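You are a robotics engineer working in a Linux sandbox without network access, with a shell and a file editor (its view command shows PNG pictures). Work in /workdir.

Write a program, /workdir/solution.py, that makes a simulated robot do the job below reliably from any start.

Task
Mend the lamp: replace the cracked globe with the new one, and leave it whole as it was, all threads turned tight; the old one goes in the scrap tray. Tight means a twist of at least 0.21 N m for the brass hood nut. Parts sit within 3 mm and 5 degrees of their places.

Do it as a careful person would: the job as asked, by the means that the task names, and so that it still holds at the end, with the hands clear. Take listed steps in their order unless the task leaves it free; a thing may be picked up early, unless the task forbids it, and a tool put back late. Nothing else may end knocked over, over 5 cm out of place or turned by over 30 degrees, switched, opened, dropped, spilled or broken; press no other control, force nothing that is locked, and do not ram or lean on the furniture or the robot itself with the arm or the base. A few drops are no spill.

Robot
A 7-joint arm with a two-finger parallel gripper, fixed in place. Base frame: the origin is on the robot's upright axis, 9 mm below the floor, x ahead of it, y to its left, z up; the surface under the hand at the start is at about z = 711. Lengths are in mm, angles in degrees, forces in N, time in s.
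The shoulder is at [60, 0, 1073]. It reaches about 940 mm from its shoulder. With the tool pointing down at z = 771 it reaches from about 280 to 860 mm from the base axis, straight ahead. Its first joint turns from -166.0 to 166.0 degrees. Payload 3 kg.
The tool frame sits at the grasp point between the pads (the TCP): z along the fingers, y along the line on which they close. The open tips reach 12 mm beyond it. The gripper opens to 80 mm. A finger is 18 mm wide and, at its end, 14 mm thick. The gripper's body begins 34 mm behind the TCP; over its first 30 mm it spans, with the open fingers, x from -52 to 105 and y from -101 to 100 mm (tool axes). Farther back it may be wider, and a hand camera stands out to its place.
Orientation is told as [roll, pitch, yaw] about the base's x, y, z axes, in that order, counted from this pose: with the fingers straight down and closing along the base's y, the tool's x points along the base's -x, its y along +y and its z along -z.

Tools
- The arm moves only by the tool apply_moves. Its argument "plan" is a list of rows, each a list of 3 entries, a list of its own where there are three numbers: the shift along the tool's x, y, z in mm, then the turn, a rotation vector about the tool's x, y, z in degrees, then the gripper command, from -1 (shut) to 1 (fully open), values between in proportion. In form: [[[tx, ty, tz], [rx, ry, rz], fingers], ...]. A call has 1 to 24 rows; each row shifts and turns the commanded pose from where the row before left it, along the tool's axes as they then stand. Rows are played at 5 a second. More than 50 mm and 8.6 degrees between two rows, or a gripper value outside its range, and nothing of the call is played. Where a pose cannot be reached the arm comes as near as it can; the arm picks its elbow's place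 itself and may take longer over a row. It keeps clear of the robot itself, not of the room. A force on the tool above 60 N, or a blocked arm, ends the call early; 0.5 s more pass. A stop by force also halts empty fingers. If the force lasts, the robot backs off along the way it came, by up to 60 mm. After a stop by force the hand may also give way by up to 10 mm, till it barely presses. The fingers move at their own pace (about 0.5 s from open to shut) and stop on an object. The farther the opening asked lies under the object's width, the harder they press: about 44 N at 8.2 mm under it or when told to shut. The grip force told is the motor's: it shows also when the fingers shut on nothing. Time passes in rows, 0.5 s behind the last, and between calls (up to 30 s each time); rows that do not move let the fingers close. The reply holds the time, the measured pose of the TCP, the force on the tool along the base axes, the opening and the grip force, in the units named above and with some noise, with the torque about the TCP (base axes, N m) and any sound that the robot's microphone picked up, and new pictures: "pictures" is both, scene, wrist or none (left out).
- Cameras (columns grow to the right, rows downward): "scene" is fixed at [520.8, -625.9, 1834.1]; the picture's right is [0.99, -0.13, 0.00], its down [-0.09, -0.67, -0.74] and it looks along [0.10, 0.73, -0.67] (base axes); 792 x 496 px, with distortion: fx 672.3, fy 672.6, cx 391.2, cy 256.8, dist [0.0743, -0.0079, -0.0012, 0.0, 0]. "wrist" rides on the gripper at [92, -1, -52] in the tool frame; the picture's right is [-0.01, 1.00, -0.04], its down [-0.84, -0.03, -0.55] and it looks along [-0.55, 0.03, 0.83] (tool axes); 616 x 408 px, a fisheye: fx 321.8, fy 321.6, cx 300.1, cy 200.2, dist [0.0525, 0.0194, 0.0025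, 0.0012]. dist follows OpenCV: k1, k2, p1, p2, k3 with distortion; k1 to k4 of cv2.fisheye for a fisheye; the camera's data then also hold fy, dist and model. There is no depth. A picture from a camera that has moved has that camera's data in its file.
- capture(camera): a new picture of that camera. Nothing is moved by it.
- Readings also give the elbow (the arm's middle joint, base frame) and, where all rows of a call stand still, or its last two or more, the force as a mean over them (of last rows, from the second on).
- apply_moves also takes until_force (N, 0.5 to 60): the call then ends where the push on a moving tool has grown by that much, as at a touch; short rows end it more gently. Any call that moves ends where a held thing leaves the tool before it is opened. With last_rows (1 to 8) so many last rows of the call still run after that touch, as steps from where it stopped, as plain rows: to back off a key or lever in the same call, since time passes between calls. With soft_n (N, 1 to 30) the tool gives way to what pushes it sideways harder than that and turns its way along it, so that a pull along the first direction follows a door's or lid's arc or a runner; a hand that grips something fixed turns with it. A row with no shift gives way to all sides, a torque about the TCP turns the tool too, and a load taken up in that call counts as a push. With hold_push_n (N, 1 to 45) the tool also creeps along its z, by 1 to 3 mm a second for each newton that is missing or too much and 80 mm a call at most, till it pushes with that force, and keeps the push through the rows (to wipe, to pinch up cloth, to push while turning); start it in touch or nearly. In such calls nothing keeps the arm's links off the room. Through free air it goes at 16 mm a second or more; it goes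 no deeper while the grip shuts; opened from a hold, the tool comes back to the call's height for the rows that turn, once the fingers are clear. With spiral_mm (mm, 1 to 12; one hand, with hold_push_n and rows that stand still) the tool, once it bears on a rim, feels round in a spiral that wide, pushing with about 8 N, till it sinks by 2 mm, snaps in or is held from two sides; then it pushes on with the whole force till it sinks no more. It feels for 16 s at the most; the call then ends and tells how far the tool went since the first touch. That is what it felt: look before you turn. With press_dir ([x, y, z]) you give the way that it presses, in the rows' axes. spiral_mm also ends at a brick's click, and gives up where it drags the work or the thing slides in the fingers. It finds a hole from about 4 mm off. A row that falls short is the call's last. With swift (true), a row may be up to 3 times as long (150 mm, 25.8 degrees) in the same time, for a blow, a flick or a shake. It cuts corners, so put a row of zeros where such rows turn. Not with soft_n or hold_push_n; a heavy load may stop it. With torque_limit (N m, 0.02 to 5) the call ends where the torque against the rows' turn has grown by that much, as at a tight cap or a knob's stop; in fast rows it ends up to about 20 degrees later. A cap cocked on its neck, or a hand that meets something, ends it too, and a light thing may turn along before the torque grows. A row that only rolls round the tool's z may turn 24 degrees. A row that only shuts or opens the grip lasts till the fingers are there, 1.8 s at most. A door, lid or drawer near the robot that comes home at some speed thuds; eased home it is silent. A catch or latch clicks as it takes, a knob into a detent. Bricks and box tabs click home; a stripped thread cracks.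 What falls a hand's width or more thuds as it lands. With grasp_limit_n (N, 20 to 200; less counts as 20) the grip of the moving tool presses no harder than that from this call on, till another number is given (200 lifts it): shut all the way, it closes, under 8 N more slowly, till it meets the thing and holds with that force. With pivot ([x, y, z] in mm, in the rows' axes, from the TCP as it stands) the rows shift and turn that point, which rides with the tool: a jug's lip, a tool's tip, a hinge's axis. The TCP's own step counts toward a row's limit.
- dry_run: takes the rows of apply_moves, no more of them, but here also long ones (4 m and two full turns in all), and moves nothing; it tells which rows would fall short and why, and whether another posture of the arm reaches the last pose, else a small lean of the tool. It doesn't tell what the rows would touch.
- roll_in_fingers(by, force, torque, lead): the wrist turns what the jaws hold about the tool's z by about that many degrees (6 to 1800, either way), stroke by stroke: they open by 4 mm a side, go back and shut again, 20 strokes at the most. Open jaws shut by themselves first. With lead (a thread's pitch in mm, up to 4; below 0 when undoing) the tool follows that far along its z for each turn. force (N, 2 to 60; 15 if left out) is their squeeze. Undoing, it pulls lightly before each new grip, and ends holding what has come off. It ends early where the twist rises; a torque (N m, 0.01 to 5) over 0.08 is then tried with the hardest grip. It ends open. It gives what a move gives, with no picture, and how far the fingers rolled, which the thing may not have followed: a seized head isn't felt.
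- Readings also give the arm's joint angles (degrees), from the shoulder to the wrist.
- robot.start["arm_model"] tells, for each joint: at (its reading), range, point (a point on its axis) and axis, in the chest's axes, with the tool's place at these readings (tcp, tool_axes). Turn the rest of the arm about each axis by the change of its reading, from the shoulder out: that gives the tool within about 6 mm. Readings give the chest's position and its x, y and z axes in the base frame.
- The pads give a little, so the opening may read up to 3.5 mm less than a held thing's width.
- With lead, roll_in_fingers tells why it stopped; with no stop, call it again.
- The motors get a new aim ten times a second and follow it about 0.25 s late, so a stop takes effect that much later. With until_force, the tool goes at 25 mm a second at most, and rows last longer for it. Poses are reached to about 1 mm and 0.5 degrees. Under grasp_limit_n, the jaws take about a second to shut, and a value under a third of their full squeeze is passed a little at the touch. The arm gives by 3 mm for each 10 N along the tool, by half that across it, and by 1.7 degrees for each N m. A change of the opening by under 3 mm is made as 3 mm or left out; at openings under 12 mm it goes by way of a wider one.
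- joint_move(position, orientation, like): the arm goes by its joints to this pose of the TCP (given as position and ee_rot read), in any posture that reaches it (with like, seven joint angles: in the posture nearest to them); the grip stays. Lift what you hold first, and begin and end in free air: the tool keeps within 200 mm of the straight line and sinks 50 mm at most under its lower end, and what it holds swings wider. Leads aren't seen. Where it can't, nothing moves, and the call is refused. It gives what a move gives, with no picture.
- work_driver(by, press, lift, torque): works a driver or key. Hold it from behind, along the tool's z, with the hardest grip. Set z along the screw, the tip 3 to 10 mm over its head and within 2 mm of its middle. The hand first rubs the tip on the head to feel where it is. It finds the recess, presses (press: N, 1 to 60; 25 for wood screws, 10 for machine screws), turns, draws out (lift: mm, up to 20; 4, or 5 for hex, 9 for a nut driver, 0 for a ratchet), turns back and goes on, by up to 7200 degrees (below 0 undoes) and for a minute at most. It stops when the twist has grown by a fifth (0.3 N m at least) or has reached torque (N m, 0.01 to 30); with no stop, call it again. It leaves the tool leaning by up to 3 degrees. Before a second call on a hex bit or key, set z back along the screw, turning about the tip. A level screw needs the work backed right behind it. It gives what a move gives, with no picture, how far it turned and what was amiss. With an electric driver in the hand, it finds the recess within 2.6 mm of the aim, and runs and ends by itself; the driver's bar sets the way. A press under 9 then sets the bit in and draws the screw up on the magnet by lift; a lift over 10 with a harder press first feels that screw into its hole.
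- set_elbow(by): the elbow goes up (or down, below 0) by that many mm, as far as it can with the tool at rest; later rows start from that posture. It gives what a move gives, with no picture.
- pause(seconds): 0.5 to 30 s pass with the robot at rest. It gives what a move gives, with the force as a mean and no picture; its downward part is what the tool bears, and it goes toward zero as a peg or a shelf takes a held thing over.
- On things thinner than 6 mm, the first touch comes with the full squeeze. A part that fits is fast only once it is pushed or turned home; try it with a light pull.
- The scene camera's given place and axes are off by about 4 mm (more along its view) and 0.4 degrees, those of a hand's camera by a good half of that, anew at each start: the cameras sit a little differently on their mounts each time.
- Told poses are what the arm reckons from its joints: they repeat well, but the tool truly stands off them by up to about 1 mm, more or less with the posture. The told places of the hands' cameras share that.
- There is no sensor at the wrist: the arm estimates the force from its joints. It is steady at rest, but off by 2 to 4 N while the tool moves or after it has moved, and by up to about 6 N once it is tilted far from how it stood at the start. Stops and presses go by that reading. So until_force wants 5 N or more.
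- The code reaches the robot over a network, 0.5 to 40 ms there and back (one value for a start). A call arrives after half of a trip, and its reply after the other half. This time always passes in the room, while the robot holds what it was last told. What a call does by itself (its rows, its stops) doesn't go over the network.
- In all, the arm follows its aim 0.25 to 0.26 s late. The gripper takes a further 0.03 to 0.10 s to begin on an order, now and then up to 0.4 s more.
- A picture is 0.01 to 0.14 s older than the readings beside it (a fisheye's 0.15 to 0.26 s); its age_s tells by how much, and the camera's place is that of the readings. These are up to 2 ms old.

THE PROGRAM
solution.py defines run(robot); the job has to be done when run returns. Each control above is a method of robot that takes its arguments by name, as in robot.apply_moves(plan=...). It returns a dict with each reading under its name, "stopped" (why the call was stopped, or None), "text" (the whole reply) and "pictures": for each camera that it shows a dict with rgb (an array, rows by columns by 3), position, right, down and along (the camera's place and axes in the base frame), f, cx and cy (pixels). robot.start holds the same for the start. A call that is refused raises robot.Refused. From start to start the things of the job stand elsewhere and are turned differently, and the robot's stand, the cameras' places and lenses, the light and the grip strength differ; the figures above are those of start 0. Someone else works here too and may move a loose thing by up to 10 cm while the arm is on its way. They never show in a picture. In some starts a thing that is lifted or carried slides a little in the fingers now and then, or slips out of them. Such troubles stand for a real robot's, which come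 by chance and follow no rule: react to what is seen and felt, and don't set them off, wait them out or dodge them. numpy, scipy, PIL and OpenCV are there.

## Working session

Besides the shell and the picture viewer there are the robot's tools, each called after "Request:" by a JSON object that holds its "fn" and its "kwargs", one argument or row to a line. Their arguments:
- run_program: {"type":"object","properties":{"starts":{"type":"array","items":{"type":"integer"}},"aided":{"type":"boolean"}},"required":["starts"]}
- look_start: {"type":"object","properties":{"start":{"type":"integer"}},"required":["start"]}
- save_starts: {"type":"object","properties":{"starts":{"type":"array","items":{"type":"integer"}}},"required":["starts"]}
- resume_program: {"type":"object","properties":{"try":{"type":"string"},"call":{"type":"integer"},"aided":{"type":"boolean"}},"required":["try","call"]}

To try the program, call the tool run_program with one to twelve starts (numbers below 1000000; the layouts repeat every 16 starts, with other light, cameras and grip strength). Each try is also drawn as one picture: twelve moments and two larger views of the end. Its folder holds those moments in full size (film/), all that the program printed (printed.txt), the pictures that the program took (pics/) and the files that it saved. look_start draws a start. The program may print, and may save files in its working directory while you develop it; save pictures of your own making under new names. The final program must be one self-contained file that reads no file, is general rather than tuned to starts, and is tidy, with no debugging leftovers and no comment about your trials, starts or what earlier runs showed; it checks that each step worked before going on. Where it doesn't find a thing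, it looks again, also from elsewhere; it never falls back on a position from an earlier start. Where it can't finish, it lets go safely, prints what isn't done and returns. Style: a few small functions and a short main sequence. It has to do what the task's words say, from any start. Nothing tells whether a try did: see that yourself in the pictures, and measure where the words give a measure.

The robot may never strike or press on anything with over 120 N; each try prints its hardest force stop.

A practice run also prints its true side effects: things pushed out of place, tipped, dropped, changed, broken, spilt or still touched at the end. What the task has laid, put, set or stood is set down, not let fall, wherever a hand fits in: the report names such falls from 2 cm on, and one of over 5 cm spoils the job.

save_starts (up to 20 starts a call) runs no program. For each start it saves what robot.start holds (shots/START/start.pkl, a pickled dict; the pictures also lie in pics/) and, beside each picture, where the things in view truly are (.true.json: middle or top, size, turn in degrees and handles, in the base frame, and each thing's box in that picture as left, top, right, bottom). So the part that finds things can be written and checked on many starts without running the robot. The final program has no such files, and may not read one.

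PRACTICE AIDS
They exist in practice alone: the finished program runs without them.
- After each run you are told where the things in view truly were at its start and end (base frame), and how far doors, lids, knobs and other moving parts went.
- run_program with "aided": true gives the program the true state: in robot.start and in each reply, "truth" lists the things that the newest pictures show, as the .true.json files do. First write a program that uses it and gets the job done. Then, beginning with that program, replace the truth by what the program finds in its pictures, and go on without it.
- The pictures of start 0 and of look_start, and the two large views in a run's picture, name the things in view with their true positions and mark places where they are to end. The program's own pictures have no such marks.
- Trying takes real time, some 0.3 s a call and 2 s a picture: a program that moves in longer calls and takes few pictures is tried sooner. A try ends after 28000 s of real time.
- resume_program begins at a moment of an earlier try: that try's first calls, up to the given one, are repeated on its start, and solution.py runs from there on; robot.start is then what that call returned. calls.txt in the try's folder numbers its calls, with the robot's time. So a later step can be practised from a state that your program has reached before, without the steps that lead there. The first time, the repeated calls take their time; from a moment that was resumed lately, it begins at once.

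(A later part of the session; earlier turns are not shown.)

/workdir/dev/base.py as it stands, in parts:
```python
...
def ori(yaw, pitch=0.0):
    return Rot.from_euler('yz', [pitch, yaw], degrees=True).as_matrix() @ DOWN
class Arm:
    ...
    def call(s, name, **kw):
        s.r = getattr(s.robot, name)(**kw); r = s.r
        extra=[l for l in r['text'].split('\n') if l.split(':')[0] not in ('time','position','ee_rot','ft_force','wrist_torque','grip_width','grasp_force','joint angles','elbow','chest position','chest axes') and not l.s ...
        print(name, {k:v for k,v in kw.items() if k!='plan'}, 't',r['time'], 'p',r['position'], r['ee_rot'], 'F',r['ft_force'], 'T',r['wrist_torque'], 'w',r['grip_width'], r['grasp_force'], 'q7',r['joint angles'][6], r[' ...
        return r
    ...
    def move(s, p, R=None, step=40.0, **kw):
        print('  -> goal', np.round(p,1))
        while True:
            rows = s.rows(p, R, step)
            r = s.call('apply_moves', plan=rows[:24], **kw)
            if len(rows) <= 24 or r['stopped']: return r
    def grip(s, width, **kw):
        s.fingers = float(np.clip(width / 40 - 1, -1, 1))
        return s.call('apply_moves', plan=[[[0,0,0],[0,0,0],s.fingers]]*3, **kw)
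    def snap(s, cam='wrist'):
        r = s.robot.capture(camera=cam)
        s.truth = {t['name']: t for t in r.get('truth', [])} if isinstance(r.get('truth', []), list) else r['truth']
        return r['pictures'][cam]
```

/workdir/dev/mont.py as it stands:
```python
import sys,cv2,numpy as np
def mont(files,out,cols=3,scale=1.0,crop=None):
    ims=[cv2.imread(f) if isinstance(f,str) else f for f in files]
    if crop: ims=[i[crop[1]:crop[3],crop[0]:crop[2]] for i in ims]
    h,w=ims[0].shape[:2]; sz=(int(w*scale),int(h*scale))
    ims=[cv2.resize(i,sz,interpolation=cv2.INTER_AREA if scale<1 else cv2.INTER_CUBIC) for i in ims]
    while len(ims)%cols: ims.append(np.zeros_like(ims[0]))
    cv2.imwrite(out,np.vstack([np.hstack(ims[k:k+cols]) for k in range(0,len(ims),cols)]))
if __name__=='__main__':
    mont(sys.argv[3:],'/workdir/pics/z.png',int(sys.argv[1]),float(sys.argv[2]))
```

```bash
cd /workdir && grep STEP runs/004_start0/printed.txt | cut -c6-85; grep -v STEP runs/004_start0/printed.txt | sed -n '22,62p' | sed -e 's/apply_moves//; s/T \[[^]]*\]//; s/q7 [^ ]*//'| cut -c1-170; python3 dev/mont.py 4 0.68 $(ls runs/004_start0/pics/*wrist.png | tail -24)
```

```text
(0, 0, 0) [-0.1  0.3  0.4] [0.1 0.6 0.4] [0.1, -0.1, 38.7] [31.3, 36.7, 9.9, 77.
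(0, 0, 0) [-0.   0.  -0.1] [0.1 0.6 0.3] [0.1, -0.1, 38.7] [31.3, 36.7, 9.9, 77.
(0, 0, 0) [0. 0. 0.] [0.1 0.6 0.3] [0.1, -0.1, 38.7] [31.3, 36.7, 9.9, 77.9, -6.
(0.3, 0, 0) [ 0.  -0.   0.1] [0.1 0.6 0.4] [0.1, -0.1, 38.7] [31.3, 36.7, 9.9, 7
(0.3, 0, 0) [ 0.6 -0.9  0.1] [ 0.7 -0.4  0.5] [0.1, -0.1, 38.7] [31.2, 36.5, 9.9
(0.3, 0, 0) [-0.1  0.1 -0.1] [ 0.6 -0.3  0.4] [0.1, -0.1, 38.7] [31.2, 36.5, 9.9
(0.3, 0, 0) [-0.  -0.1 -0. ] [ 0.6 -0.4  0.4] [0.1, -0.1, 38.7] [31.2, 36.5, 9.9
(-0.3, 0, 0) [0.  0.1 0. ] [ 0.6 -0.3  0.4] [0.1, -0.1, 38.7] [31.2, 36.5, 9.9, 
(-0.3, 0, 0) [0. 0. 0.] [ 0.6 -0.3  0.4] [0.1, -0.1, 38.7] [31.2, 36.5, 9.9, 78.
(-0.3, 0, 0) [ 0.1 -0.1 -0. ] [ 0.7 -0.4  0.4] [0.1, -0.1, 38.7] [31.2, 36.5, 9.
(-0.3, 0, 0) [0. 0. 0.] [ 0.7 -0.4  0.4] [0.1, -0.1, 38.7] [31.2, 36.5, 9.9, 78.
(0, 0.3, 0) [-1.   0.7  0.1] [-0.3  0.4  0.5] [0.1, -0.1, 38.7] [31.3, 36.7, 9.9
(0, 0.3, 0) [-0.   0.  -0.1] [-0.3  0.4  0.4] [0.1, -0.1, 38.7] [31.3, 36.7, 9.9
(0, 0.3, 0) [0. 0. 0.] [-0.3  0.4  0.4] [0.1, -0.1, 38.7] [31.3, 36.7, 9.9, 77.8
(0, 0.3, 0) [ 0.7  0.7 -0.1] [0.4 1.1 0.3] [0.1, -0.1, 38.7] [31.3, 36.6, 9.9, 7
(0, -0.3, 0) [-0.1 -0.1 -0.1] [0.3 1.  0.2] [0.1, -0.1, 38.7] [31.3, 36.6, 9.9, 
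(0, -0.3, 0) [-0.7 -0.8  0.2] [-0.4  0.2  0.4] [0.1, -0.1, 38.7] [31.3, 36.8, 9.
(0, -0.3, 0) [ 0.1  0.1 -0. ] [-0.3  0.2  0.4] [0.1, -0.1, 38.7] [31.3, 36.7, 9.
(0, -0.3, 0) [0. 0. 0.] [-0.3  0.2  0.4] [0.1, -0.1, 38.7] [31.3, 36.7, 9.9, 77.
(0, 0, -5) [ 0.1  0.1 -5.2] [-0.3  0.3 -4.8] [0.1, -0.1, 38.7] [31.2, 36.5, 9.9,
(0, 0, 5) [ 0.7 -0.7  4.5] [ 0.5 -0.4 -0.3] [0.1, -0.1, 38.7] [31.2, 36.6, 9.9, 
(0, 0, -5) [-0.7  0.4 -4.3] [-0.2 -0.  -4.6] [0.1, -0.1, 38.7] [31.2, 36.5, 9.9,
(0, 0, 5) [-0.   0.2  4.6] [-0.3  0.2  0. ] [0.1, -0.1, 38.7] [31.2, 36.7, 9.9, 
(0, 5, 0) [0.6 4.4 0.6] [0.3 4.6 0.6] [0.0, -0.1, 38.7] [31.5, 36.7, 10.0, 78.0,
(0, -5, 0) [-1.1 -4.6 -1.3] [-0.8  0.  -0.7] [0.1, -0.2, 38.7] [31.2, 36.7, 9.9,
(0, 5, 0) [0.4 4.9 0.7] [-0.4  5.   0. ] [0.0, -0.1, 38.7] [31.6, 36.7, 10.0, 77
(0, -5, 0) [ 0.3 -4.7  0.5] [-0.1  0.3  0.5] [0.1, -0.1, 38.7] [31.2, 36.7, 9.9,
(5, 0, 0) [ 5.  -0.6 -0.2] [ 4.9 -0.3  0.3] [0.1, -0.1, 38.7] [31.0, 35.6, 10.0,
(-5, 0, 0) [-4.5 -0.1 -0.8] [ 0.4 -0.5 -0.5] [0.1, -0.1, 38.7] [31.2, 36.6, 9.9,
(5, 0, 0) [4.4 0.4 0.6] [ 4.8 -0.   0.1] [0.1, -0.1, 38.7] [31.0, 35.6, 10.0, 79
(-5, 0, 0) [-4.7 -0.3 -0.3] [ 0.1 -0.3 -0.2] [0.1, -0.1, 38.7] [31.2, 36.6, 9.9,
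  -> goal [628. 452. 990.]
 {} t 224.8 p [628.2, 451.0, 989.8] [0.1, 0.0, 38.7] F [-0.8, -2.1, -0.4]  w 59.8 0.0  None []
  -> goal [628. 452. 927.]
 {} t 226.8 p [628.8, 452.4, 927.6] [-0.1, -0.3, 38.4] F [-0.8, -0.4, 1.3]  w 59.8 0.0  None []
 {'grasp_limit_n': 20} t 229.3 p [628.8, 452.2, 927.7] [-0.2, -0.3, 38.3] F [-0.6, -0.9, 1.8]  w 33.5 17.9  None ['mean force: [-0.69, -0.74, 1.54]']
    TRUTH {'name': 'lamp hood', 'centre': [628.0, 451.0, 914.0], 'size': [80.0, 80.0, 26.0], 'yaw': -79.0, 'tilt': 0, 'foot_top_z': [901.0, 928.0]}
  -> goal [628.8 452.2 987.7]
 {} t 232.3 p [629.0, 452.4, 987.9] [-0.2, -0.3, 38.3] F [1.1, -0.5, -1.6]  w 33.5 17.3  None []
    TRUTH {'name': 'lamp hood', 'centre': [628.0, 451.0, 974.0], 'size': [80.0, 80.0, 26.0], 'yaw': -79.0, 'tilt': 0, 'foot_top_z': [961.0, 988.0]}
  -> goal [538.6 291.4 990. ]
 {} t 234.0 p [537.7, 291.4, 989.4] [-0.2, -0.3, 38.3] F [-1.1, -0.1, -0.6]  w 33.5 17.5  None []
  -> goal [538.6 291.4 756. ]
 {} t 235.8 p [538.5, 291.4, 756.7] [-0.2, -0.4, 38.4] F [0.3, -0.5, -1.0]  w 33.5 18.1  None []
  -> goal [538.6 291.4 731. ]
 {'until_force': 5} t 238.6 p [538.8, 290.6, 737.5] [-0.2, -0.3, 38.3] F [-0.2, -1.6, 3.3]  w 33.5 17.8  stopped in row 12: the force on the tool changed by as much as wa
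    TRUTH {'name': 'lamp hood', 'centre': [538.0, 290.0, 724.0], 'size': [80.0, 80.0, 26.0], 'yaw': -79.0, 'tilt': 0, 'foot_top_z': [711.0, 737.0]}
 {} t 240.0 p [538.7, 290.6, 737.4] [-0.3, -0.3, 38.3] F [0.4, -1.1, 2.1]  w 79.4 0.1  None ['mean force: [0.34, -1.18, 2.18]']
  -> goal [538.6 291.4 791. ]
 {} t 240.9 p [538.4, 291.3, 790.3] [-0.3, -0.3, 38.3] F [0.0, -2.1, -0.3]  w 79.4 0.1  None []
    TRUTH {'name': 'lamp hood', 'centre': [539.0, 289.0, 724.0], 'size': [80.0, 80.0, 26.0], 'yaw': -79.0, 'tilt': 0, 'foot_top_z': [711.0, 737.0]}
  -> goal [538.6 291.4 990. ]
 {} t 242.5 p [539.0, 291.0, 990.2] [-0.3, -0.3, 38.3] F [1.2, 0.1, -1.9]  w 79.4 0.0  None []
  -> goal [628. 452. 990.]
 {} t 244.0 p [627.9, 451.9, 990.5] [-0.4, -0.2, 38.3] F [-0.6, 0.1, -0.8]  w 79.4 0.1  None []
  -> goal [549.8 389.7 946. ]
 {} t 245.4 p [550.1, 389.3, 946.0] [0.1, -25.2, 38.6] F [1.2, -0.9, -0.5]  w 79.4 0.1  None []
  -> goal [628. 452. 990.]
 {} t 246.8 p [627.7, 452.5, 988.7] [0.2, 0.4, 38.6] F [-0.8, -1.2, -0.4]  w 79.4 0.0  None []
  -> goal [628. 452. 907.]
 {'until_force': 6} t 250.7 p [628.2, 452.5, 907.8] [0.0, 0.0, 38.2] F [0.0, -0.2, 2.5]  w 79.4 0.0  None []
 {'grasp_limit_n': 20} t 253.3 p [628.2, 452.6, 907.9] [0.0, 0.0, 38.2] F [0.2, -0.1, 2.5]  w 51.1 16.9  None ['mean force: [0.11, -0.11, 2.53]']
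    TRUTH {'name': 'cracked globe', 'centre': [628.0, 452.0, 871.0], 'size': [52.0, 52.0, 73.0], 'yaw': -79.0, 'tilt': 0, 'foot_top_z': [834.0, 907.0]}
  -> goal [ 628.2  452.6 1027.9]
 {} t 258.0 p [627.8, 452.2, 1027.4] [0.0, 0.0, 38.2] F [-0.3, -2.2, -1.8]  w 51.1 16.6  None []
    TRUTH {'name': 'cracked globe', 'centre': [628.0, 452.0, 990.0], 'size': [52.0, 52.0, 73.0], 'yaw': -79.0, 'tilt': 0, 'foot_top_z': [954.0, 1027.0]}
  -> goal [ 525.  643. 1027.]
 {} t 259.9 p [527.5, 636.4, 1028.1] [0.0, -0.4, 38.1] F [1.4, -1.3, -0.3]  w 51.1 16.8  None ['out of reach, approached as far as the arm can: row 6 (row 6: the arm is s
  -> goal [525. 643. 806.]
 {} t 262.0 p [524.7, 641.7, 804.6] [0.0, -0.3, 38.1] F [0.5, -0.6, -0.5]  w 51.1 16.7  None []
  -> goal [525. 643. 776.]
 {'until_force': 5} t 264.9 p [525.1, 643.6, 788.7] [0.0, -0.3, 38.1] F [0.4, -2.3, 2.2]  w 51.1 16.5  stopped in row 11: the force on the tool changed by as much as was 
```

View /workdir/pics/z.png

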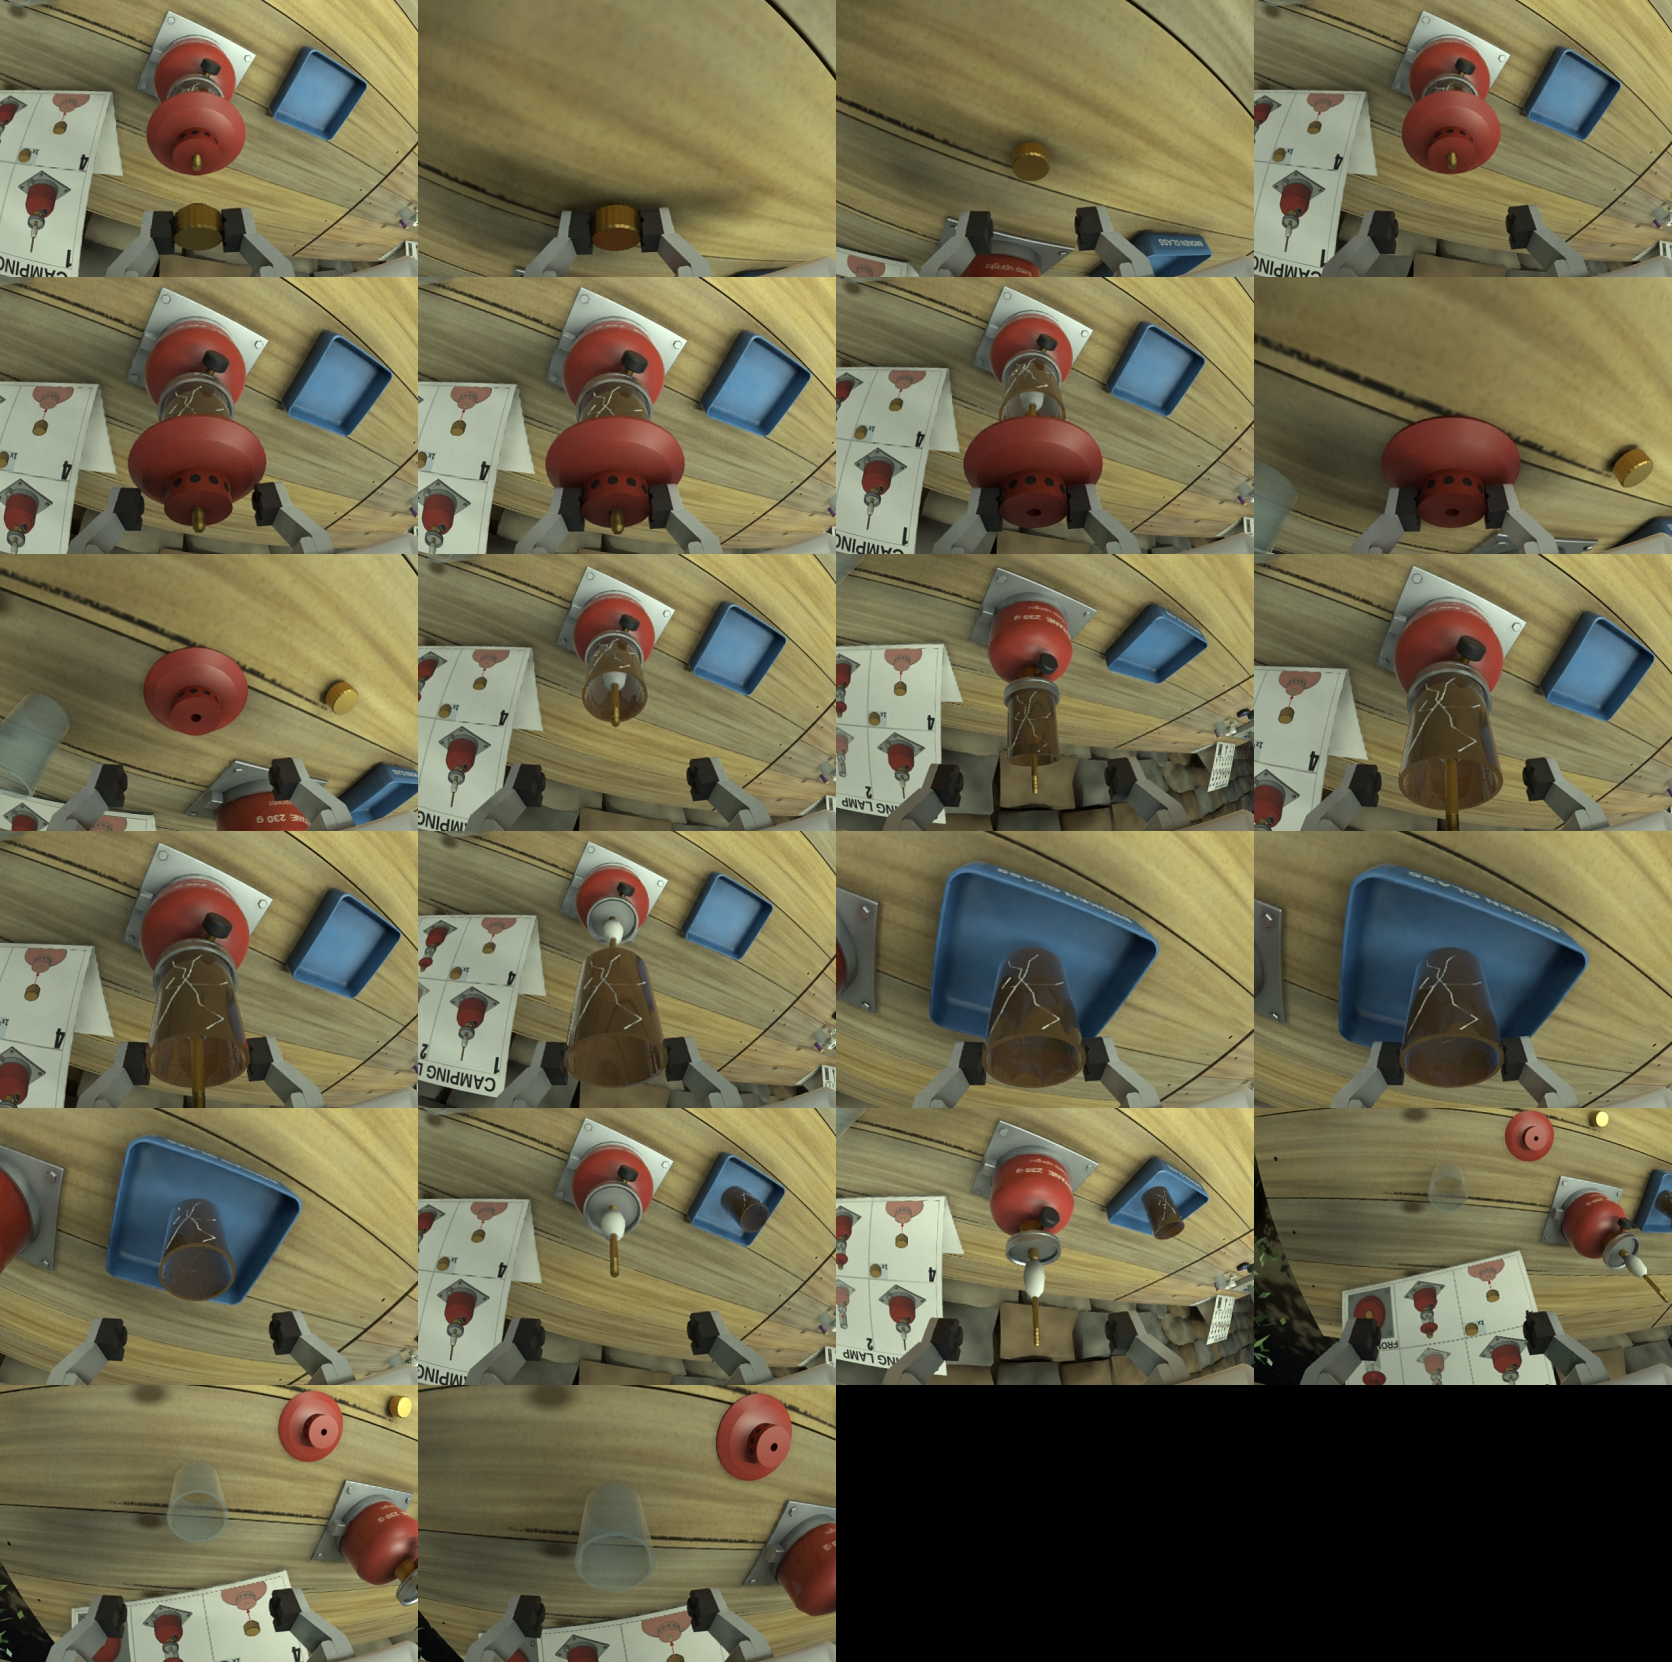

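```bash
cd /workdir && tail -1 runs/004_start0/calls.txt; cat dev/base.py > solution.py; cat >> solution.py <<'EOF'
def run(robot):
    a = Arm(robot)
    L = np.array([628.,452,0]); az = np.degrees(np.arctan2(L[1], L[0]-60)); tz=711
    rad = np.array([np.cos(np.radians(az)), np.sin(np.radians(az)), 0]); lat = np.array([-rad[1], rad[0], 0]); Z=np.array([0,0,1.])
    def tr(n): t=a.truth.get(n); print('    TRUTH', t and (t['centre'],t['yaw'],t['tilt'],t['foot_top_z']))
    G=np.array([641.,189,0]); H=np.array([539.,289,0]); N=np.array([465.,385,0])
    a.move(G+786*Z, step=8); a.snap(); a.grip(0,grasp_limit_n=20); a.snap()
    a.move(G+830*Z, step=10); a.snap(); a.move(G+1030*Z); a.move(L+1030*Z, ori(az)); a.snap(); tr('new globe')
    a.move(L+935*Z, step=5, until_force=6); a.snap(); tr('new globe')
    a.move(L+900*Z, step=1.5, until_force=6); a.snap(); tr('new globe')
    a.grip(80); a.move(L+890*Z, step=1, until_force=5); a.move(L+990*Z, step=10); a.snap(); tr('new globe')
    a.move(H+990*Z); a.move(H+770*Z); a.move(H+737*Z, step=8); a.grip(0); a.move(H+990*Z); a.move(L+990*Z); a.snap(); tr('lamp hood')
    a.move(L+965*Z+2.5*rad, step=8); a.snap()
    a.move(L+920*Z+2.5*rad, step=1.5, until_force=5); a.snap(); tr('lamp hood')
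    r=a.call('apply_moves', plan=[[[0,0,0],[0,0,0],-1]]*3, hold_push_n=8, spiral_mm=4); a.snap(); tr('lamp hood')
    a.grip(60); a.move(L+990*Z, step=10); a.snap(); tr('lamp hood')
    a.move(N+990*Z); a.move(N+770*Z); a.move(N+725.5*Z, step=8); a.grip(0); a.move(N+990*Z); a.move(L+990*Z); a.move(L+965*Z); a.snap(); tr('brass hood nut')
    a.move(L+940*Z, step=1.5, until_force=5); a.snap(); tr('brass hood nut')
    for i in range(4):
        r=a.call('roll_in_fingers', by=1800, force=20, lead=1.0, torque=0.3); a.snap(); tr('brass hood nut')
        if r['stopped']: break
EOF
```

```text
118 277.2 s capture
```

Request:
{"fn": "resume_program", "kwargs": {
  "try": "runs/004_start0",
  "call": 118,
  "aided": true
}}

```text
start 0: the program ran to its end; ended at 597 s after 51 calls; force stops 0; side effects: the hand isn't clear of mend hood; picture: runs/005_start0/film.png
truly, at the start (base frame, mm): new globe middle [641.0, 189.0, 747.0], turned -40.0 degrees; lamp hood middle [628.0, 452.0, 914.0], turned -79.0 degrees; brass hood nut middle [628.0, 452.0, 936.0], turned -79.0 degrees; cracked globe middle [628.0, 452.0, 871.0], turned -79.0 degrees; scrap tray top [525.0, 643.0, 715.0], turned -73.0 degrees
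truly, at the end (base frame, mm): new globe middle [628.0, 452.0, 871.0], turned -17.0 degrees; lamp hood middle [629.0, 452.0, 914.0], turned -74.0 degrees; brass hood nut middle [628.0, 452.0, 936.0], turned 155.0 degrees; cracked globe middle [525.0, 643.0, 751.0], turned -79.0 degrees; scrap tray top [525.0, 643.0, 715.0], turned -73.0 degrees; scrap tray middle [525.0, 643.0, 728.0], turned -73.0 degrees; leaflet middle [923.0, 242.0, 843.0], turned -58.0 degrees
.6] [0.1, -0.6, 38.5] F [-0.2, -0.6, 2.2] T [-0.08, -0.06, 0.01] w 24.8 16.3 q7 14.8 None ['mean force: [-0.34, -0.65, 2.15]']
  -> goal [465. 385. 990.]
apply_moves {} t 338.8 p [464.3, 385.1, 990.6] [0.1, -0.5, 38.6] F [-0.6, 0.1, -0.8] T [-0.05, 0.0, -0.09] w 24.8 16.8 q7 6.7 None []
  -> goal [628. 452. 990.]
apply_moves {} t 340.5 p [628.9, 452.1, 989.0] [0.1, -0.5, 38.5] F [-2.6, 1.5, -0.2] T [-0.18, -0.35, 0.07] w 24.8 17.1 q7 4.1 None []
  -> goal [628. 452. 965.]
apply_moves {} t 341.2 p [628.3, 452.3, 966.2] [0.1, -0.6, 38.6] F [0.9, 0.0, -1.2] T [-0.03, 0.12, -0.02] w 24.8 16.7 q7 4.3 None []
    TRUTH ([630.0, 452.0, 961.0], -81.0, 0, [952.0, 969.0])
  -> goal [628. 452. 940.]
apply_moves {'until_force': 5} t 344.1 p [628.2, 452.1, 950.9] [0.1, -0.6, 38.5] F [-0.5, 0.6, 0.2] T [-0.06, 0.09, 0.13] w 24.8 16.1 q7 4.4 stopped in row 12: the force on the tool changed by as much as was asked; the commanded pose now lies on the row's line, as far along as the tool got ["stopped in row 12: the force on the tool changed by as much as was asked; the commanded pose now lies on the row's line, as far along as the tool got"]
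    TRUTH ([629.0, 452.0, 946.0], -81.0, 2, [936.0, 955.0])
roll_in_fingers {'by': 1800, 'force': 20, 'lead': 1.0, 'torque': 0.3} t 406.3 p [627.8, 452.2, 948.0] [0.5, -0.5, -72.2] F [-0.3, 0.2, -1.2] T [-0.2, -0.06, -0.01] w 38.8 0.1 q7 108.6 None ['mean force: [-0.21, 0.21, -1.17]', 'fingers rolled: 1010.0', 'strokes: 7']
    TRUTH ([628.0, 452.0, 939.0], -7.0, 0, [930.0, 947.0])
roll_in_fingers {'by': 1800, 'force': 20, 'lead': 1.0, 'torque': 0.3} t 467.7 p [627.5, 452.6, 945.4] [0.0, -0.9, -62.7] F [1.3, -0.9, -1.3] T [0.02, 0.24, 0.09] w 38.4 0.2 q7 99.8 None ['mean force: [1.44, -0.93, -1.27]', 'fingers rolled: 890.0', 'strokes: 6']
    TRUTH ([628.0, 452.0, 936.0], -174.0, 0, [927.0, 945.0])
roll_in_fingers {'by': 1800, 'force': 20, 'lead': 1.0, 'torque': 0.3} t 537.8 p [626.6, 453.0, 945.8] [-0.1, -1.0, -61.9] F [-0.2, -0.4, 0.0] T [0.03, 0.08, 0.07] w 38.1 0.1 q7 99.2 None ['mean force: [0.23, -0.19, -0.16]', 'fingers rolled: 900.0', 'strokes: 6']
    TRUTH ([628.0, 452.0, 936.0], 156.0, 0, [927.0, 945.0])
roll_in_fingers {'by': 1800, 'force': 20, 'lead': 1.0, 'torque': 0.3} t 597.4 p [627.8, 452.3, 945.4] [0.0, -0.8, -61.5] F [-0.7, -0.7, -0.5] T [0.01, -0.08, -0.01] w 39.1 0.1 q7 98.6 None ['mean force: [-0.68, -0.78, -0.51]', 'fingers rolled: 720.0', 'strokes: 5']
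    TRUTH ([628.0, 452.0, 936.0], 155.0, 0, [927.0, 945.0])
```

```bash
cd /workdir && grep -v goal runs/005_start0/printed.txt | sed -n '1,36p' | sed -e 's/apply_moves//; s/T \[[^]]*\]//; s/q7 [^ ]*//; s/the force on the tool changed by as much as was asked; the commanded pose now lies on the row.s line, as far along as the tool got//g'| cut -c1-330; ls runs/005_start0/pics/*wrist.png | wc -l;  python3 - <<'EOF'
import sys,glob; sys.path.insert(0,'dev')
from mont import mont
f=sorted(glob.glob('runs/005_start0/pics/*wrist.png'))[-18:]
g=sorted(glob.glob('runs/004_start0/pics/*wrist.png'))
mont([g[-5],g[-4]]+f[1:14],'pics/z.png',5,1.35,crop=(170,80,410,408))
EOF
```

```text
 {} t 278.8 p [641.3, 188.4, 786.3] [0.2, -0.1, 17.9] F [0.3, 0.0, 1.4]  w 80.0 0.0  None []
 {'grasp_limit_n': 20} t 281.5 p [640.7, 188.2, 785.7] [0.1, -0.1, 17.8] F [-0.3, -2.0, 0.2]  w 50.5 18.0  None ['mean force: [-0.2, -1.71, 0.4]']
 {} t 283.1 p [641.3, 188.4, 830.4] [0.2, -0.1, 17.9] F [0.6, -1.2, -0.6]  w 50.5 18.1  None []
 {} t 284.6 p [641.0, 189.5, 1030.0] [0.1, 0.0, 17.8] F [-0.2, 0.2, -2.1]  w 50.5 18.1  None []
 {} t 286.6 p [627.8, 452.2, 1030.5] [0.0, 0.1, 38.6] F [0.7, -1.4, -0.9]  w 50.5 18.1  None []
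    TRUTH ([629.0, 452.0, 992.0], -18.0, 0, [955.0, 1028.0])
 {'until_force': 6} t 291.1 p [627.6, 452.4, 934.2] [0.1, 0.1, 38.6] F [0.0, -0.7, 1.6]  w 50.5 18.3  None []
    TRUTH ([629.0, 453.0, 896.0], -18.0, 0, [859.0, 932.0])
 {'until_force': 6} t 295.9 p [627.6, 452.5, 909.4] [0.1, 0.1, 38.6] F [-1.0, -0.9, 0.4]  w 50.5 18.1  stopped in row 21:  ["stopped in row 21: "]
    TRUTH ([629.0, 453.0, 871.0], -18.0, 0, [834.0, 907.0])
 {} t 297.2 p [627.7, 452.5, 909.4] [0.1, 0.1, 38.6] F [-0.9, -0.8, 0.2]  w 79.7 0.2  None ['mean force: [-0.89, -0.82, 0.17]']
 {'until_force': 5} t 299.3 p [627.5, 452.6, 904.5] [0.1, 0.1, 38.6] F [0.3, 0.3, 2.9]  w 79.7 0.0  stopped in row 8:  ["stopped in row 8: "]
 {} t 301.6 p [627.5, 451.6, 990.3] [0.1, 0.0, 38.6] F [1.4, -0.7, -1.3]  w 79.7 0.1  None []
    TRUTH ([628.0, 452.0, 871.0], -18.0, 0, [834.0, 907.0])
 {} t 303.9 p [540.9, 289.3, 989.5] [0.1, 0.1, 38.6] F [-0.6, -0.9, 0.3]  w 79.7 0.1  None []
 {} t 306.4 p [537.9, 288.6, 770.2] [0.1, 0.1, 38.6] F [0.3, 0.4, -0.3]  w 79.7 0.2  None []
 {} t 308.0 p [540.0, 289.1, 737.0] [0.1, 0.1, 38.6] F [-1.3, -0.2, -0.2]  w 79.7 0.0  None []
 {} t 311.5 p [539.6, 289.1, 737.6] [0.0, 0.1, 38.6] F [-0.1, -1.8, 0.3]  w 33.5 17.6  None ['mean force: [-0.18, -1.45, 0.27]']
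 {} t 313.4 p [539.0, 287.7, 990.1] [0.1, 0.2, 38.6] F [0.0, -1.8, -1.7]  w 33.5 17.2  None []
 {} t 315.0 p [627.9, 452.9, 991.1] [0.0, 0.0, 38.6] F [-0.6, -0.9, -0.1]  w 33.5 17.5  None []
    TRUTH ([628.0, 452.0, 977.0], -79.0, 0, [964.0, 991.0])
 {} t 316.3 p [629.9, 453.5, 964.9] [0.1, 0.1, 38.6] F [1.0, 0.2, -0.9]  w 33.5 17.3  None []
 {'until_force': 5} t 318.4 p [629.7, 453.3, 956.8] [0.1, 0.1, 38.6] F [-0.4, -0.4, 0.0]  w 33.5 17.3  stopped in row 8:  ["stopped in row 8: "]
    TRUTH ([629.0, 453.0, 943.0], -79.0, 1, [929.0, 958.0])
 {'hold_push_n': 8, 'spiral_mm': 4} t 325.6 p [628.0, 452.1, 927.9] [0.1, -0.6, 38.5] F [-2.8, -0.2, 1.5]  w 33.2 16.9  stopped in row 3: it sank and bears again, or is held from two sides; the commanded pose is now the measured one ['mean force: [-2.23, -1.94, 5.14]', 'the tool went since the first touch: [-1.0, -1.2, 0.0]', 's
    TRUTH ([629.0, 452.0, 914.0], -74.0, 0, [901.0, 927.0])
 {} t 326.9 p [628.0, 452.1, 927.9] [0.1, -0.6, 38.5] F [-1.3, 0.3, 0.8]  w 60.1 0.0  None ['mean force: [-1.47, 0.27, 0.88]']
 {} t 328.9 p [627.9, 451.6, 990.6] [0.1, -0.6, 38.5] F [0.0, -0.6, -1.3]  w 60.1 0.0  None []
    TRUTH ([629.0, 452.0, 914.0], -74.0, 0, [901.0, 927.0])
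 {} t 330.4 p [464.8, 385.0, 989.7] [0.0, -0.8, 38.5] F [0.6, 0.1, -0.6]  w 60.1 0.3  None []
 {} t 332.2 p [464.9, 385.9, 770.3] [0.1, -0.6, 38.6] F [-0.5, -1.4, -0.8]  w 60.1 0.1  None []
 {} t 333.9 p [464.3, 384.5, 725.0] [0.1, -0.6, 38.5] F [0.7, -0.6, 2.0]  w 60.1 0.0  None []
 {} t 336.9 p [464.1, 384.3, 724.6] [0.1, -0.6, 38.5] F [-0.2, -0.6, 2.2]  w 24.8 16.3  None ['mean force: [-0.34, -0.65, 2.15]']
 {} t 338.8 p [464.3, 385.1, 990.6] [0.1, -0.5, 38.6] F [-0.6, 0.1, -0.8]  w 24.8 16.8  None []
 {} t 340.5 p [628.9, 452.1, 989.0] [0.1, -0.5, 38.5] F [-2.6, 1.5, -0.2]  w 24.8 17.1  None []
 {} t 341.2 p [628.3, 452.3, 966.2] [0.1, -0.6, 38.6] F [0.9, 0.0, -1.2]  w 24.8 16.7  None []
18
```

View /workdir/pics/z.png

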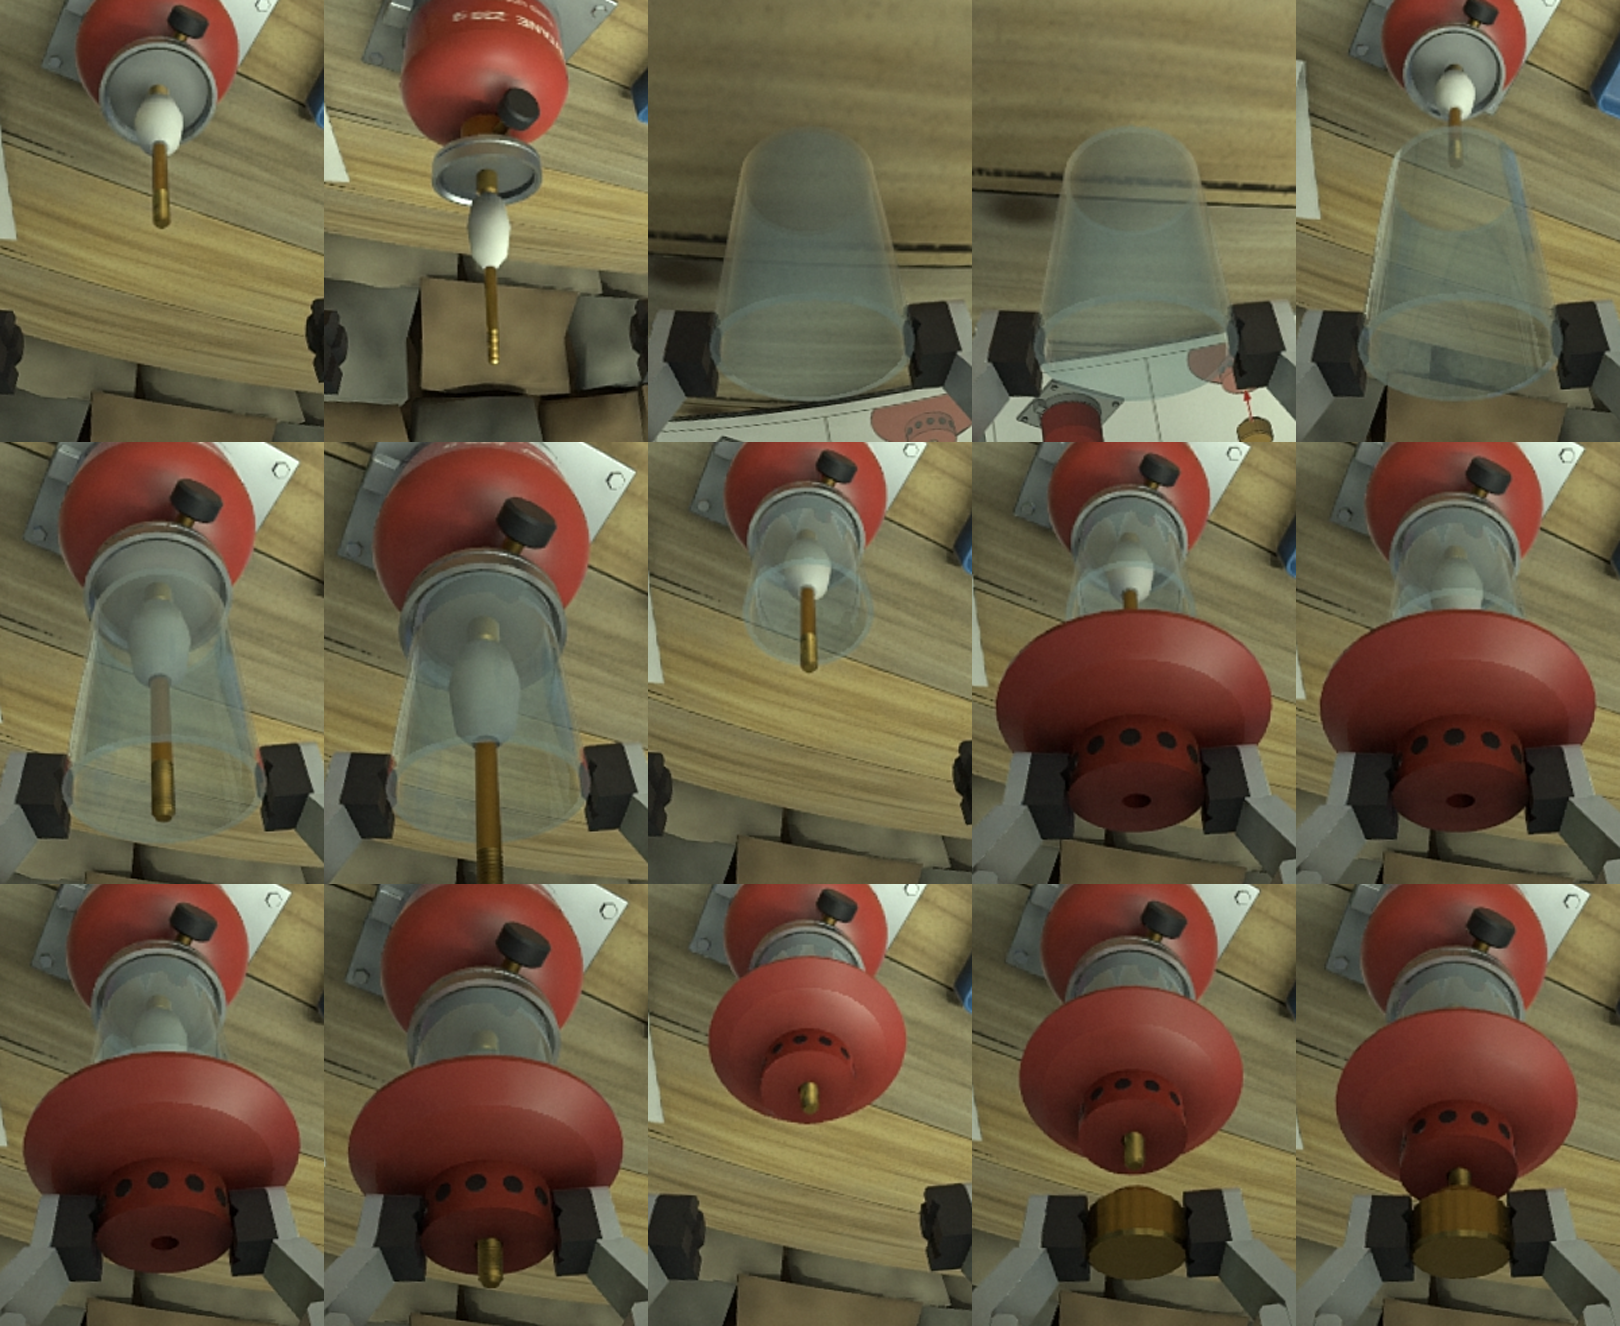

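```bash
cd /workdir && tail -9 runs/005_start0/calls.txt; cat dev/base.py > solution.py; cat >> solution.py <<'EOF'
def run(robot):
    a = Arm(robot); a.fingers=0.0
    L = np.array([628.,452,0]); az = np.degrees(np.arctan2(L[1], L[0]-60)); tz=711;Z=np.array([0,0,1.])
    def tr(n): t=a.truth.get(n); print('    TRUTH', t and (t['centre'],t['yaw'],t['tilt'],t['foot_top_z']))
    a.move(L+944*Z, ori(az), grasp_limit_n=200)
    for i in range(3):
        r=a.call('roll_in_fingers', by=1800, force=20, lead=1.0, torque=0.3); a.snap(); tr('brass hood nut')
        if r['stopped']: break
    for tq in (0.3,0.35):
        r=a.call('roll_in_fingers', by=120, force=40, lead=1.0, torque=tq); a.snap(); tr('brass hood nut')
    a.move(L+941*Z, ori(az)); a.grip(0); a.snap(); tr('brass hood nut')
    for d in [1]*6+[3]*4+[-1]*4:
        a.call('apply_moves', plan=[[[0,0,0],[0,0,d],-1]]+[[[0,0,0],[0,0,0],-1]]*2)
    a.snap(); tr('brass hood nut')
    a.grip(40)
    for d in [1]*3+[-1]*3:
        a.call('apply_moves', plan=[[[0,0,0],[0,0,d],0]]+[[[0,0,0],[0,0,0],0]]*2)
EOF
```

```text
161 344.1 s capture
162 406.3 s roll_in_fingers
163 406.3 s capture
164 467.7 s roll_in_fingers
165 467.7 s capture
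166 537.8 s roll_in_fingers
167 537.8 s capture
168 597.4 s roll_in_fingers
169 597.5 s capture
```

Request:
{"fn": "resume_program", "kwargs": {
  "try": "runs/005_start0",
  "call": 163,
  "aided": true
}}

```text
start 0: the program ran to its end; ended at 585 s after 34 calls; force stops 0; side effects: the hand isn't clear of mend hood; picture: runs/006_start0/film.png
truly, at the start (base frame, mm): new globe middle [641.0, 189.0, 747.0], turned -40.0 degrees; lamp hood middle [628.0, 452.0, 914.0], turned -79.0 degrees; brass hood nut middle [628.0, 452.0, 936.0], turned -79.0 degrees; cracked globe middle [628.0, 452.0, 871.0], turned -79.0 degrees; scrap tray top [525.0, 643.0, 715.0], turned -73.0 degrees
truly, at the end (base frame, mm): new globe middle [628.0, 452.0, 871.0], turned -17.0 degrees; lamp hood middle [629.0, 452.0, 914.0], turned -74.0 degrees; brass hood nut middle [628.0, 452.0, 936.0], turned 146.0 degrees; cracked globe middle [525.0, 643.0, 751.0], turned -79.0 degrees; scrap tray top [525.0, 643.0, 715.0], turned -73.0 degrees; scrap tray middle [525.0, 643.0, 728.0], turned -73.0 degrees; leaflet middle [923.0, 242.0, 843.0], turned -58.0 degrees
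] F [0.9, -1.6, -0.4] T [0.04, 0.05, 0.33] w 24.5 43.8 q7 12.1 None ['mean force: [0.81, -1.83, -0.54]']
apply_moves {} t 569.9 p [628.3, 452.7, 941.2] [0.0, 0.0, 27.2] F [-0.7, -2.6, 0.2] T [0.29, 0.11, 0.31] w 24.5 44.7 q7 15.0 None ['mean force: [-0.73, -2.06, 0.14]']
apply_moves {} t 571.0 p [628.3, 452.6, 941.2] [0.0, 0.0, 24.0] F [1.5, -1.8, 0.1] T [0.3, 0.33, 0.43] w 24.8 43.9 q7 18.0 None ['mean force: [1.33, -1.53, 0.1]']
apply_moves {} t 572.1 p [628.3, 452.6, 941.2] [0.0, 0.0, 21.1] F [0.0, -0.2, -0.3] T [0.01, 0.0, 0.33] w 24.8 44.1 q7 20.7 None ['mean force: [-0.41, -0.94, -0.09]']
apply_moves {} t 573.3 p [628.3, 452.6, 941.2] [0.0, 0.0, 21.5] F [-0.1, 0.5, -0.6] T [0.06, 0.01, 0.06] w 24.8 43.7 q7 20.4 None ['mean force: [-0.48, 0.5, -0.44]']
apply_moves {} t 574.4 p [628.4, 452.6, 941.2] [0.0, 0.0, 22.5] F [0.9, -0.7, -0.5] T [-0.01, 0.12, 0.08] w 24.8 44.0 q7 19.4 None ['mean force: [0.56, -1.26, -0.39]']
apply_moves {} t 575.5 p [628.4, 452.7, 941.1] [0.0, 0.0, 23.7] F [1.2, -1.3, 0.4] T [0.25, 0.09, 0.23] w 24.8 43.9 q7 18.3 None ['mean force: [0.49, -1.87, 0.65]']
apply_moves {} t 576.7 p [628.4, 452.7, 941.1] [0.0, 0.1, 24.7] F [-0.3, -0.3, -0.1] T [0.08, 0.1, -0.02] w 24.8 44.6 q7 17.4 None ['mean force: [-0.34, -0.28, -0.02]']
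    TRUTH ([628.0, 452.0, 936.0], 146.0, 0, [927.0, 945.0])
apply_moves {} t 578.0 p [628.4, 452.7, 941.1] [0.0, 0.1, 24.7] F [-0.4, -0.6, -0.1] T [0.01, 0.01, -0.02] w 39.7 0.1 q7 17.3 None ['mean force: [-0.4, -0.47, -0.14]']
apply_moves {} t 579.2 p [628.4, 452.7, 941.2] [0.0, 0.1, 23.7] F [-1.2, -0.4, -1.4] T [-0.02, -0.12, 0.06] w 39.7 0.1 q7 18.3 None ['mean force: [-1.21, -0.31, -1.39]']
apply_moves {} t 580.3 p [628.5, 452.7, 941.2] [0.0, 0.0, 22.7] F [0.1, -0.3, -0.8] T [-0.01, 0.11, -0.01] w 39.7 0.0 q7 19.2 None ['mean force: [0.05, -0.25, -0.81]']
apply_moves {} t 581.4 p [628.4, 452.7, 941.2] [0.0, 0.0, 21.7] F [1.1, -0.2, -1.2] T [-0.08, 0.12, 0.06] w 39.7 0.1 q7 20.2 None ['mean force: [1.19, -0.27, -1.13]']
apply_moves {} t 582.6 p [628.5, 452.7, 941.2] [0.0, 0.0, 22.7] F [-0.7, -0.4, 0.5] T [0.01, -0.02, 0.05] w 39.7 0.0 q7 19.2 None ['mean force: [-0.64, -0.49, 0.51]']
apply_moves {} t 583.7 p [628.4, 452.7, 941.2] [0.0, 0.1, 23.5] F [0.8, -2.3, 0.6] T [0.21, 0.22, -0.02] w 39.7 0.1 q7 18.5 None ['mean force: [0.73, -2.11, 0.69]']
apply_moves {} t 584.8 p [628.4, 452.7, 941.1] [0.0, 0.1, 24.6] F [0.1, -0.6, 0.3] T [-0.04, 0.26, 0.05] w 39.7 0.0 q7 17.5 None ['mean force: [0.27, -0.68, 0.42]']
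```

```bash
cd /workdir; grep -v goal runs/006_start0/printed.txt | sed -n '1,24p' | sed -e "s/apply_moves//; s/'mean force: [^']*'//; s/q7 [^ ]*//"| cut -c1-330
```

```text
 {'grasp_limit_n': 200} t 409.7 p [627.6, 451.5, 943.4] [0.2, 0.0, 38.8] F [-0.2, -0.6, 0.3] T [0.02, -0.03, -0.15] w 38.8 0.1  None []
roll_in_fingers {'by': 1800, 'force': 20, 'lead': 1.0, 'torque': 0.3} t 473.6 p [627.5, 451.9, 940.3] [0.2, 0.3, -72.3] F [0.9, -0.6, 0.8] T [0.0, 0.1, 0.02] w 40.3 0.1  None [, 'fingers rolled: 1010.0', 'strokes: 7']
    TRUTH ([628.0, 452.0, 936.0], 158.0, 0, [927.0, 945.0])
roll_in_fingers {'by': 1800, 'force': 20, 'lead': 1.0, 'torque': 0.3} t 535.4 p [627.8, 452.5, 940.2] [0.0, -0.9, 86.1] F [-0.5, 0.1, -0.1] T [-0.1, 0.04, 0.01] w 40.0 0.0  the twist at the wrist rose to the torque asked for [, 'fingers rolled: 561.0', 'strokes: 6', 'stopped: the twist at the wrist rose to the torque asked for']
    TRUTH ([628.0, 452.0, 936.0], 156.0, 0, [927.0, 945.0])
roll_in_fingers {'by': 120, 'force': 40, 'lead': 1.0, 'torque': 0.3} t 546.4 p [627.8, 452.5, 940.1] [0.0, -1.0, 81.3] F [0.0, -0.9, -0.7] T [0.12, 0.13, 0.02] w 38.1 0.1  the twist at the wrist rose to the torque asked for [, 'fingers rolled: 2.0', 'strokes: 2', 'stopped: the twist at the wrist rose to the torque asked for']
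    TRUTH ([628.0, 452.0, 936.0], 151.0, 0, [927.0, 945.0])
roll_in_fingers {'by': 120, 'force': 40, 'lead': 1.0, 'torque': 0.35} t 557.7 p [627.8, 452.2, 940.1] [0.0, -1.0, 76.3] F [0.0, 0.2, -1.0] T [-0.03, 0.0, -0.04] w 38.1 0.1  the twist at the wrist rose to the torque asked for [, 'fingers rolled: 1.0', 'strokes: 2', 'stopped: the twist at the wrist rose to the torque asked for']
    TRUTH ([628.0, 452.0, 936.0], 147.0, 0, [927.0, 945.0])
 {} t 559.5 p [628.5, 452.6, 941.3] [0.0, 0.1, 38.6] F [0.7, -1.5, -1.1] T [-0.13, 0.17, -0.18] w 41.2 0.0  None []
 {} t 560.8 p [628.3, 452.9, 941.2] [0.0, 0.1, 38.6] F [-0.9, -1.0, -0.6] T [-0.2, 0.11, -0.11] w 24.2 44.2  None []
    TRUTH ([628.0, 452.0, 936.0], 147.0, 0, [927.0, 945.0])
 {} t 561.9 p [628.3, 452.8, 941.2] [0.0, 0.1, 38.0] F [-0.5, -1.0, -0.7] T [0.0, 0.08, 0.12] w 24.2 44.3  None []
 {} t 563.1 p [628.3, 452.8, 941.2] [0.0, 0.1, 37.1] F [0.4, 0.4, -1.3] T [-0.11, 0.07, 0.16] w 24.2 43.7  None []
 {} t 564.2 p [628.3, 452.8, 941.2] [0.0, 0.1, 36.4] F [1.4, -0.6, -1.3] T [0.04, 0.11, 0.2] w 24.2 44.2  None []
 {} t 565.3 p [628.3, 452.8, 941.2] [0.0, 0.1, 35.3] F [-0.6, -1.3, -0.6] T [-0.05, -0.11, 0.09] w 24.2 43.9  None []
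 {} t 566.5 p [628.3, 452.8, 941.2] [0.0, 0.1, 34.4] F [-0.7, -1.4, -0.2] T [0.06, -0.17, 0.43] w 24.2 43.9  None []
 {} t 567.6 p [628.3, 452.8, 941.2] [0.0, 0.0, 33.4] F [-1.3, -0.1, -0.6] T [-0.06, -0.28, 0.23] w 24.2 44.0  None []
 {} t 568.7 p [628.3, 452.7, 941.2] [0.0, 0.0, 30.3] F [0.9, -1.6, -0.4] T [0.04, 0.05, 0.33] w 24.5 43.8  None []
 {} t 569.9 p [628.3, 452.7, 941.2] [0.0, 0.0, 27.2] F [-0.7, -2.6, 0.2] T [0.29, 0.11, 0.31] w 24.5 44.7  None []
 {} t 571.0 p [628.3, 452.6, 941.2] [0.0, 0.0, 24.0] F [1.5, -1.8, 0.1] T [0.3, 0.33, 0.43] w 24.8 43.9  None []
 {} t 572.1 p [628.3, 452.6, 941.2] [0.0, 0.0, 21.1] F [0.0, -0.2, -0.3] T [0.01, 0.0, 0.33] w 24.8 44.1  None []
 {} t 573.3 p [628.3, 452.6, 941.2] [0.0, 0.0, 21.5] F [-0.1, 0.5, -0.6] T [0.06, 0.01, 0.06] w 24.8 43.7  None []
 {} t 574.4 p [628.4, 452.6, 941.2] [0.0, 0.0, 22.5] F [0.9, -0.7, -0.5] T [-0.01, 0.12, 0.08] w 24.8 44.0  None []
```

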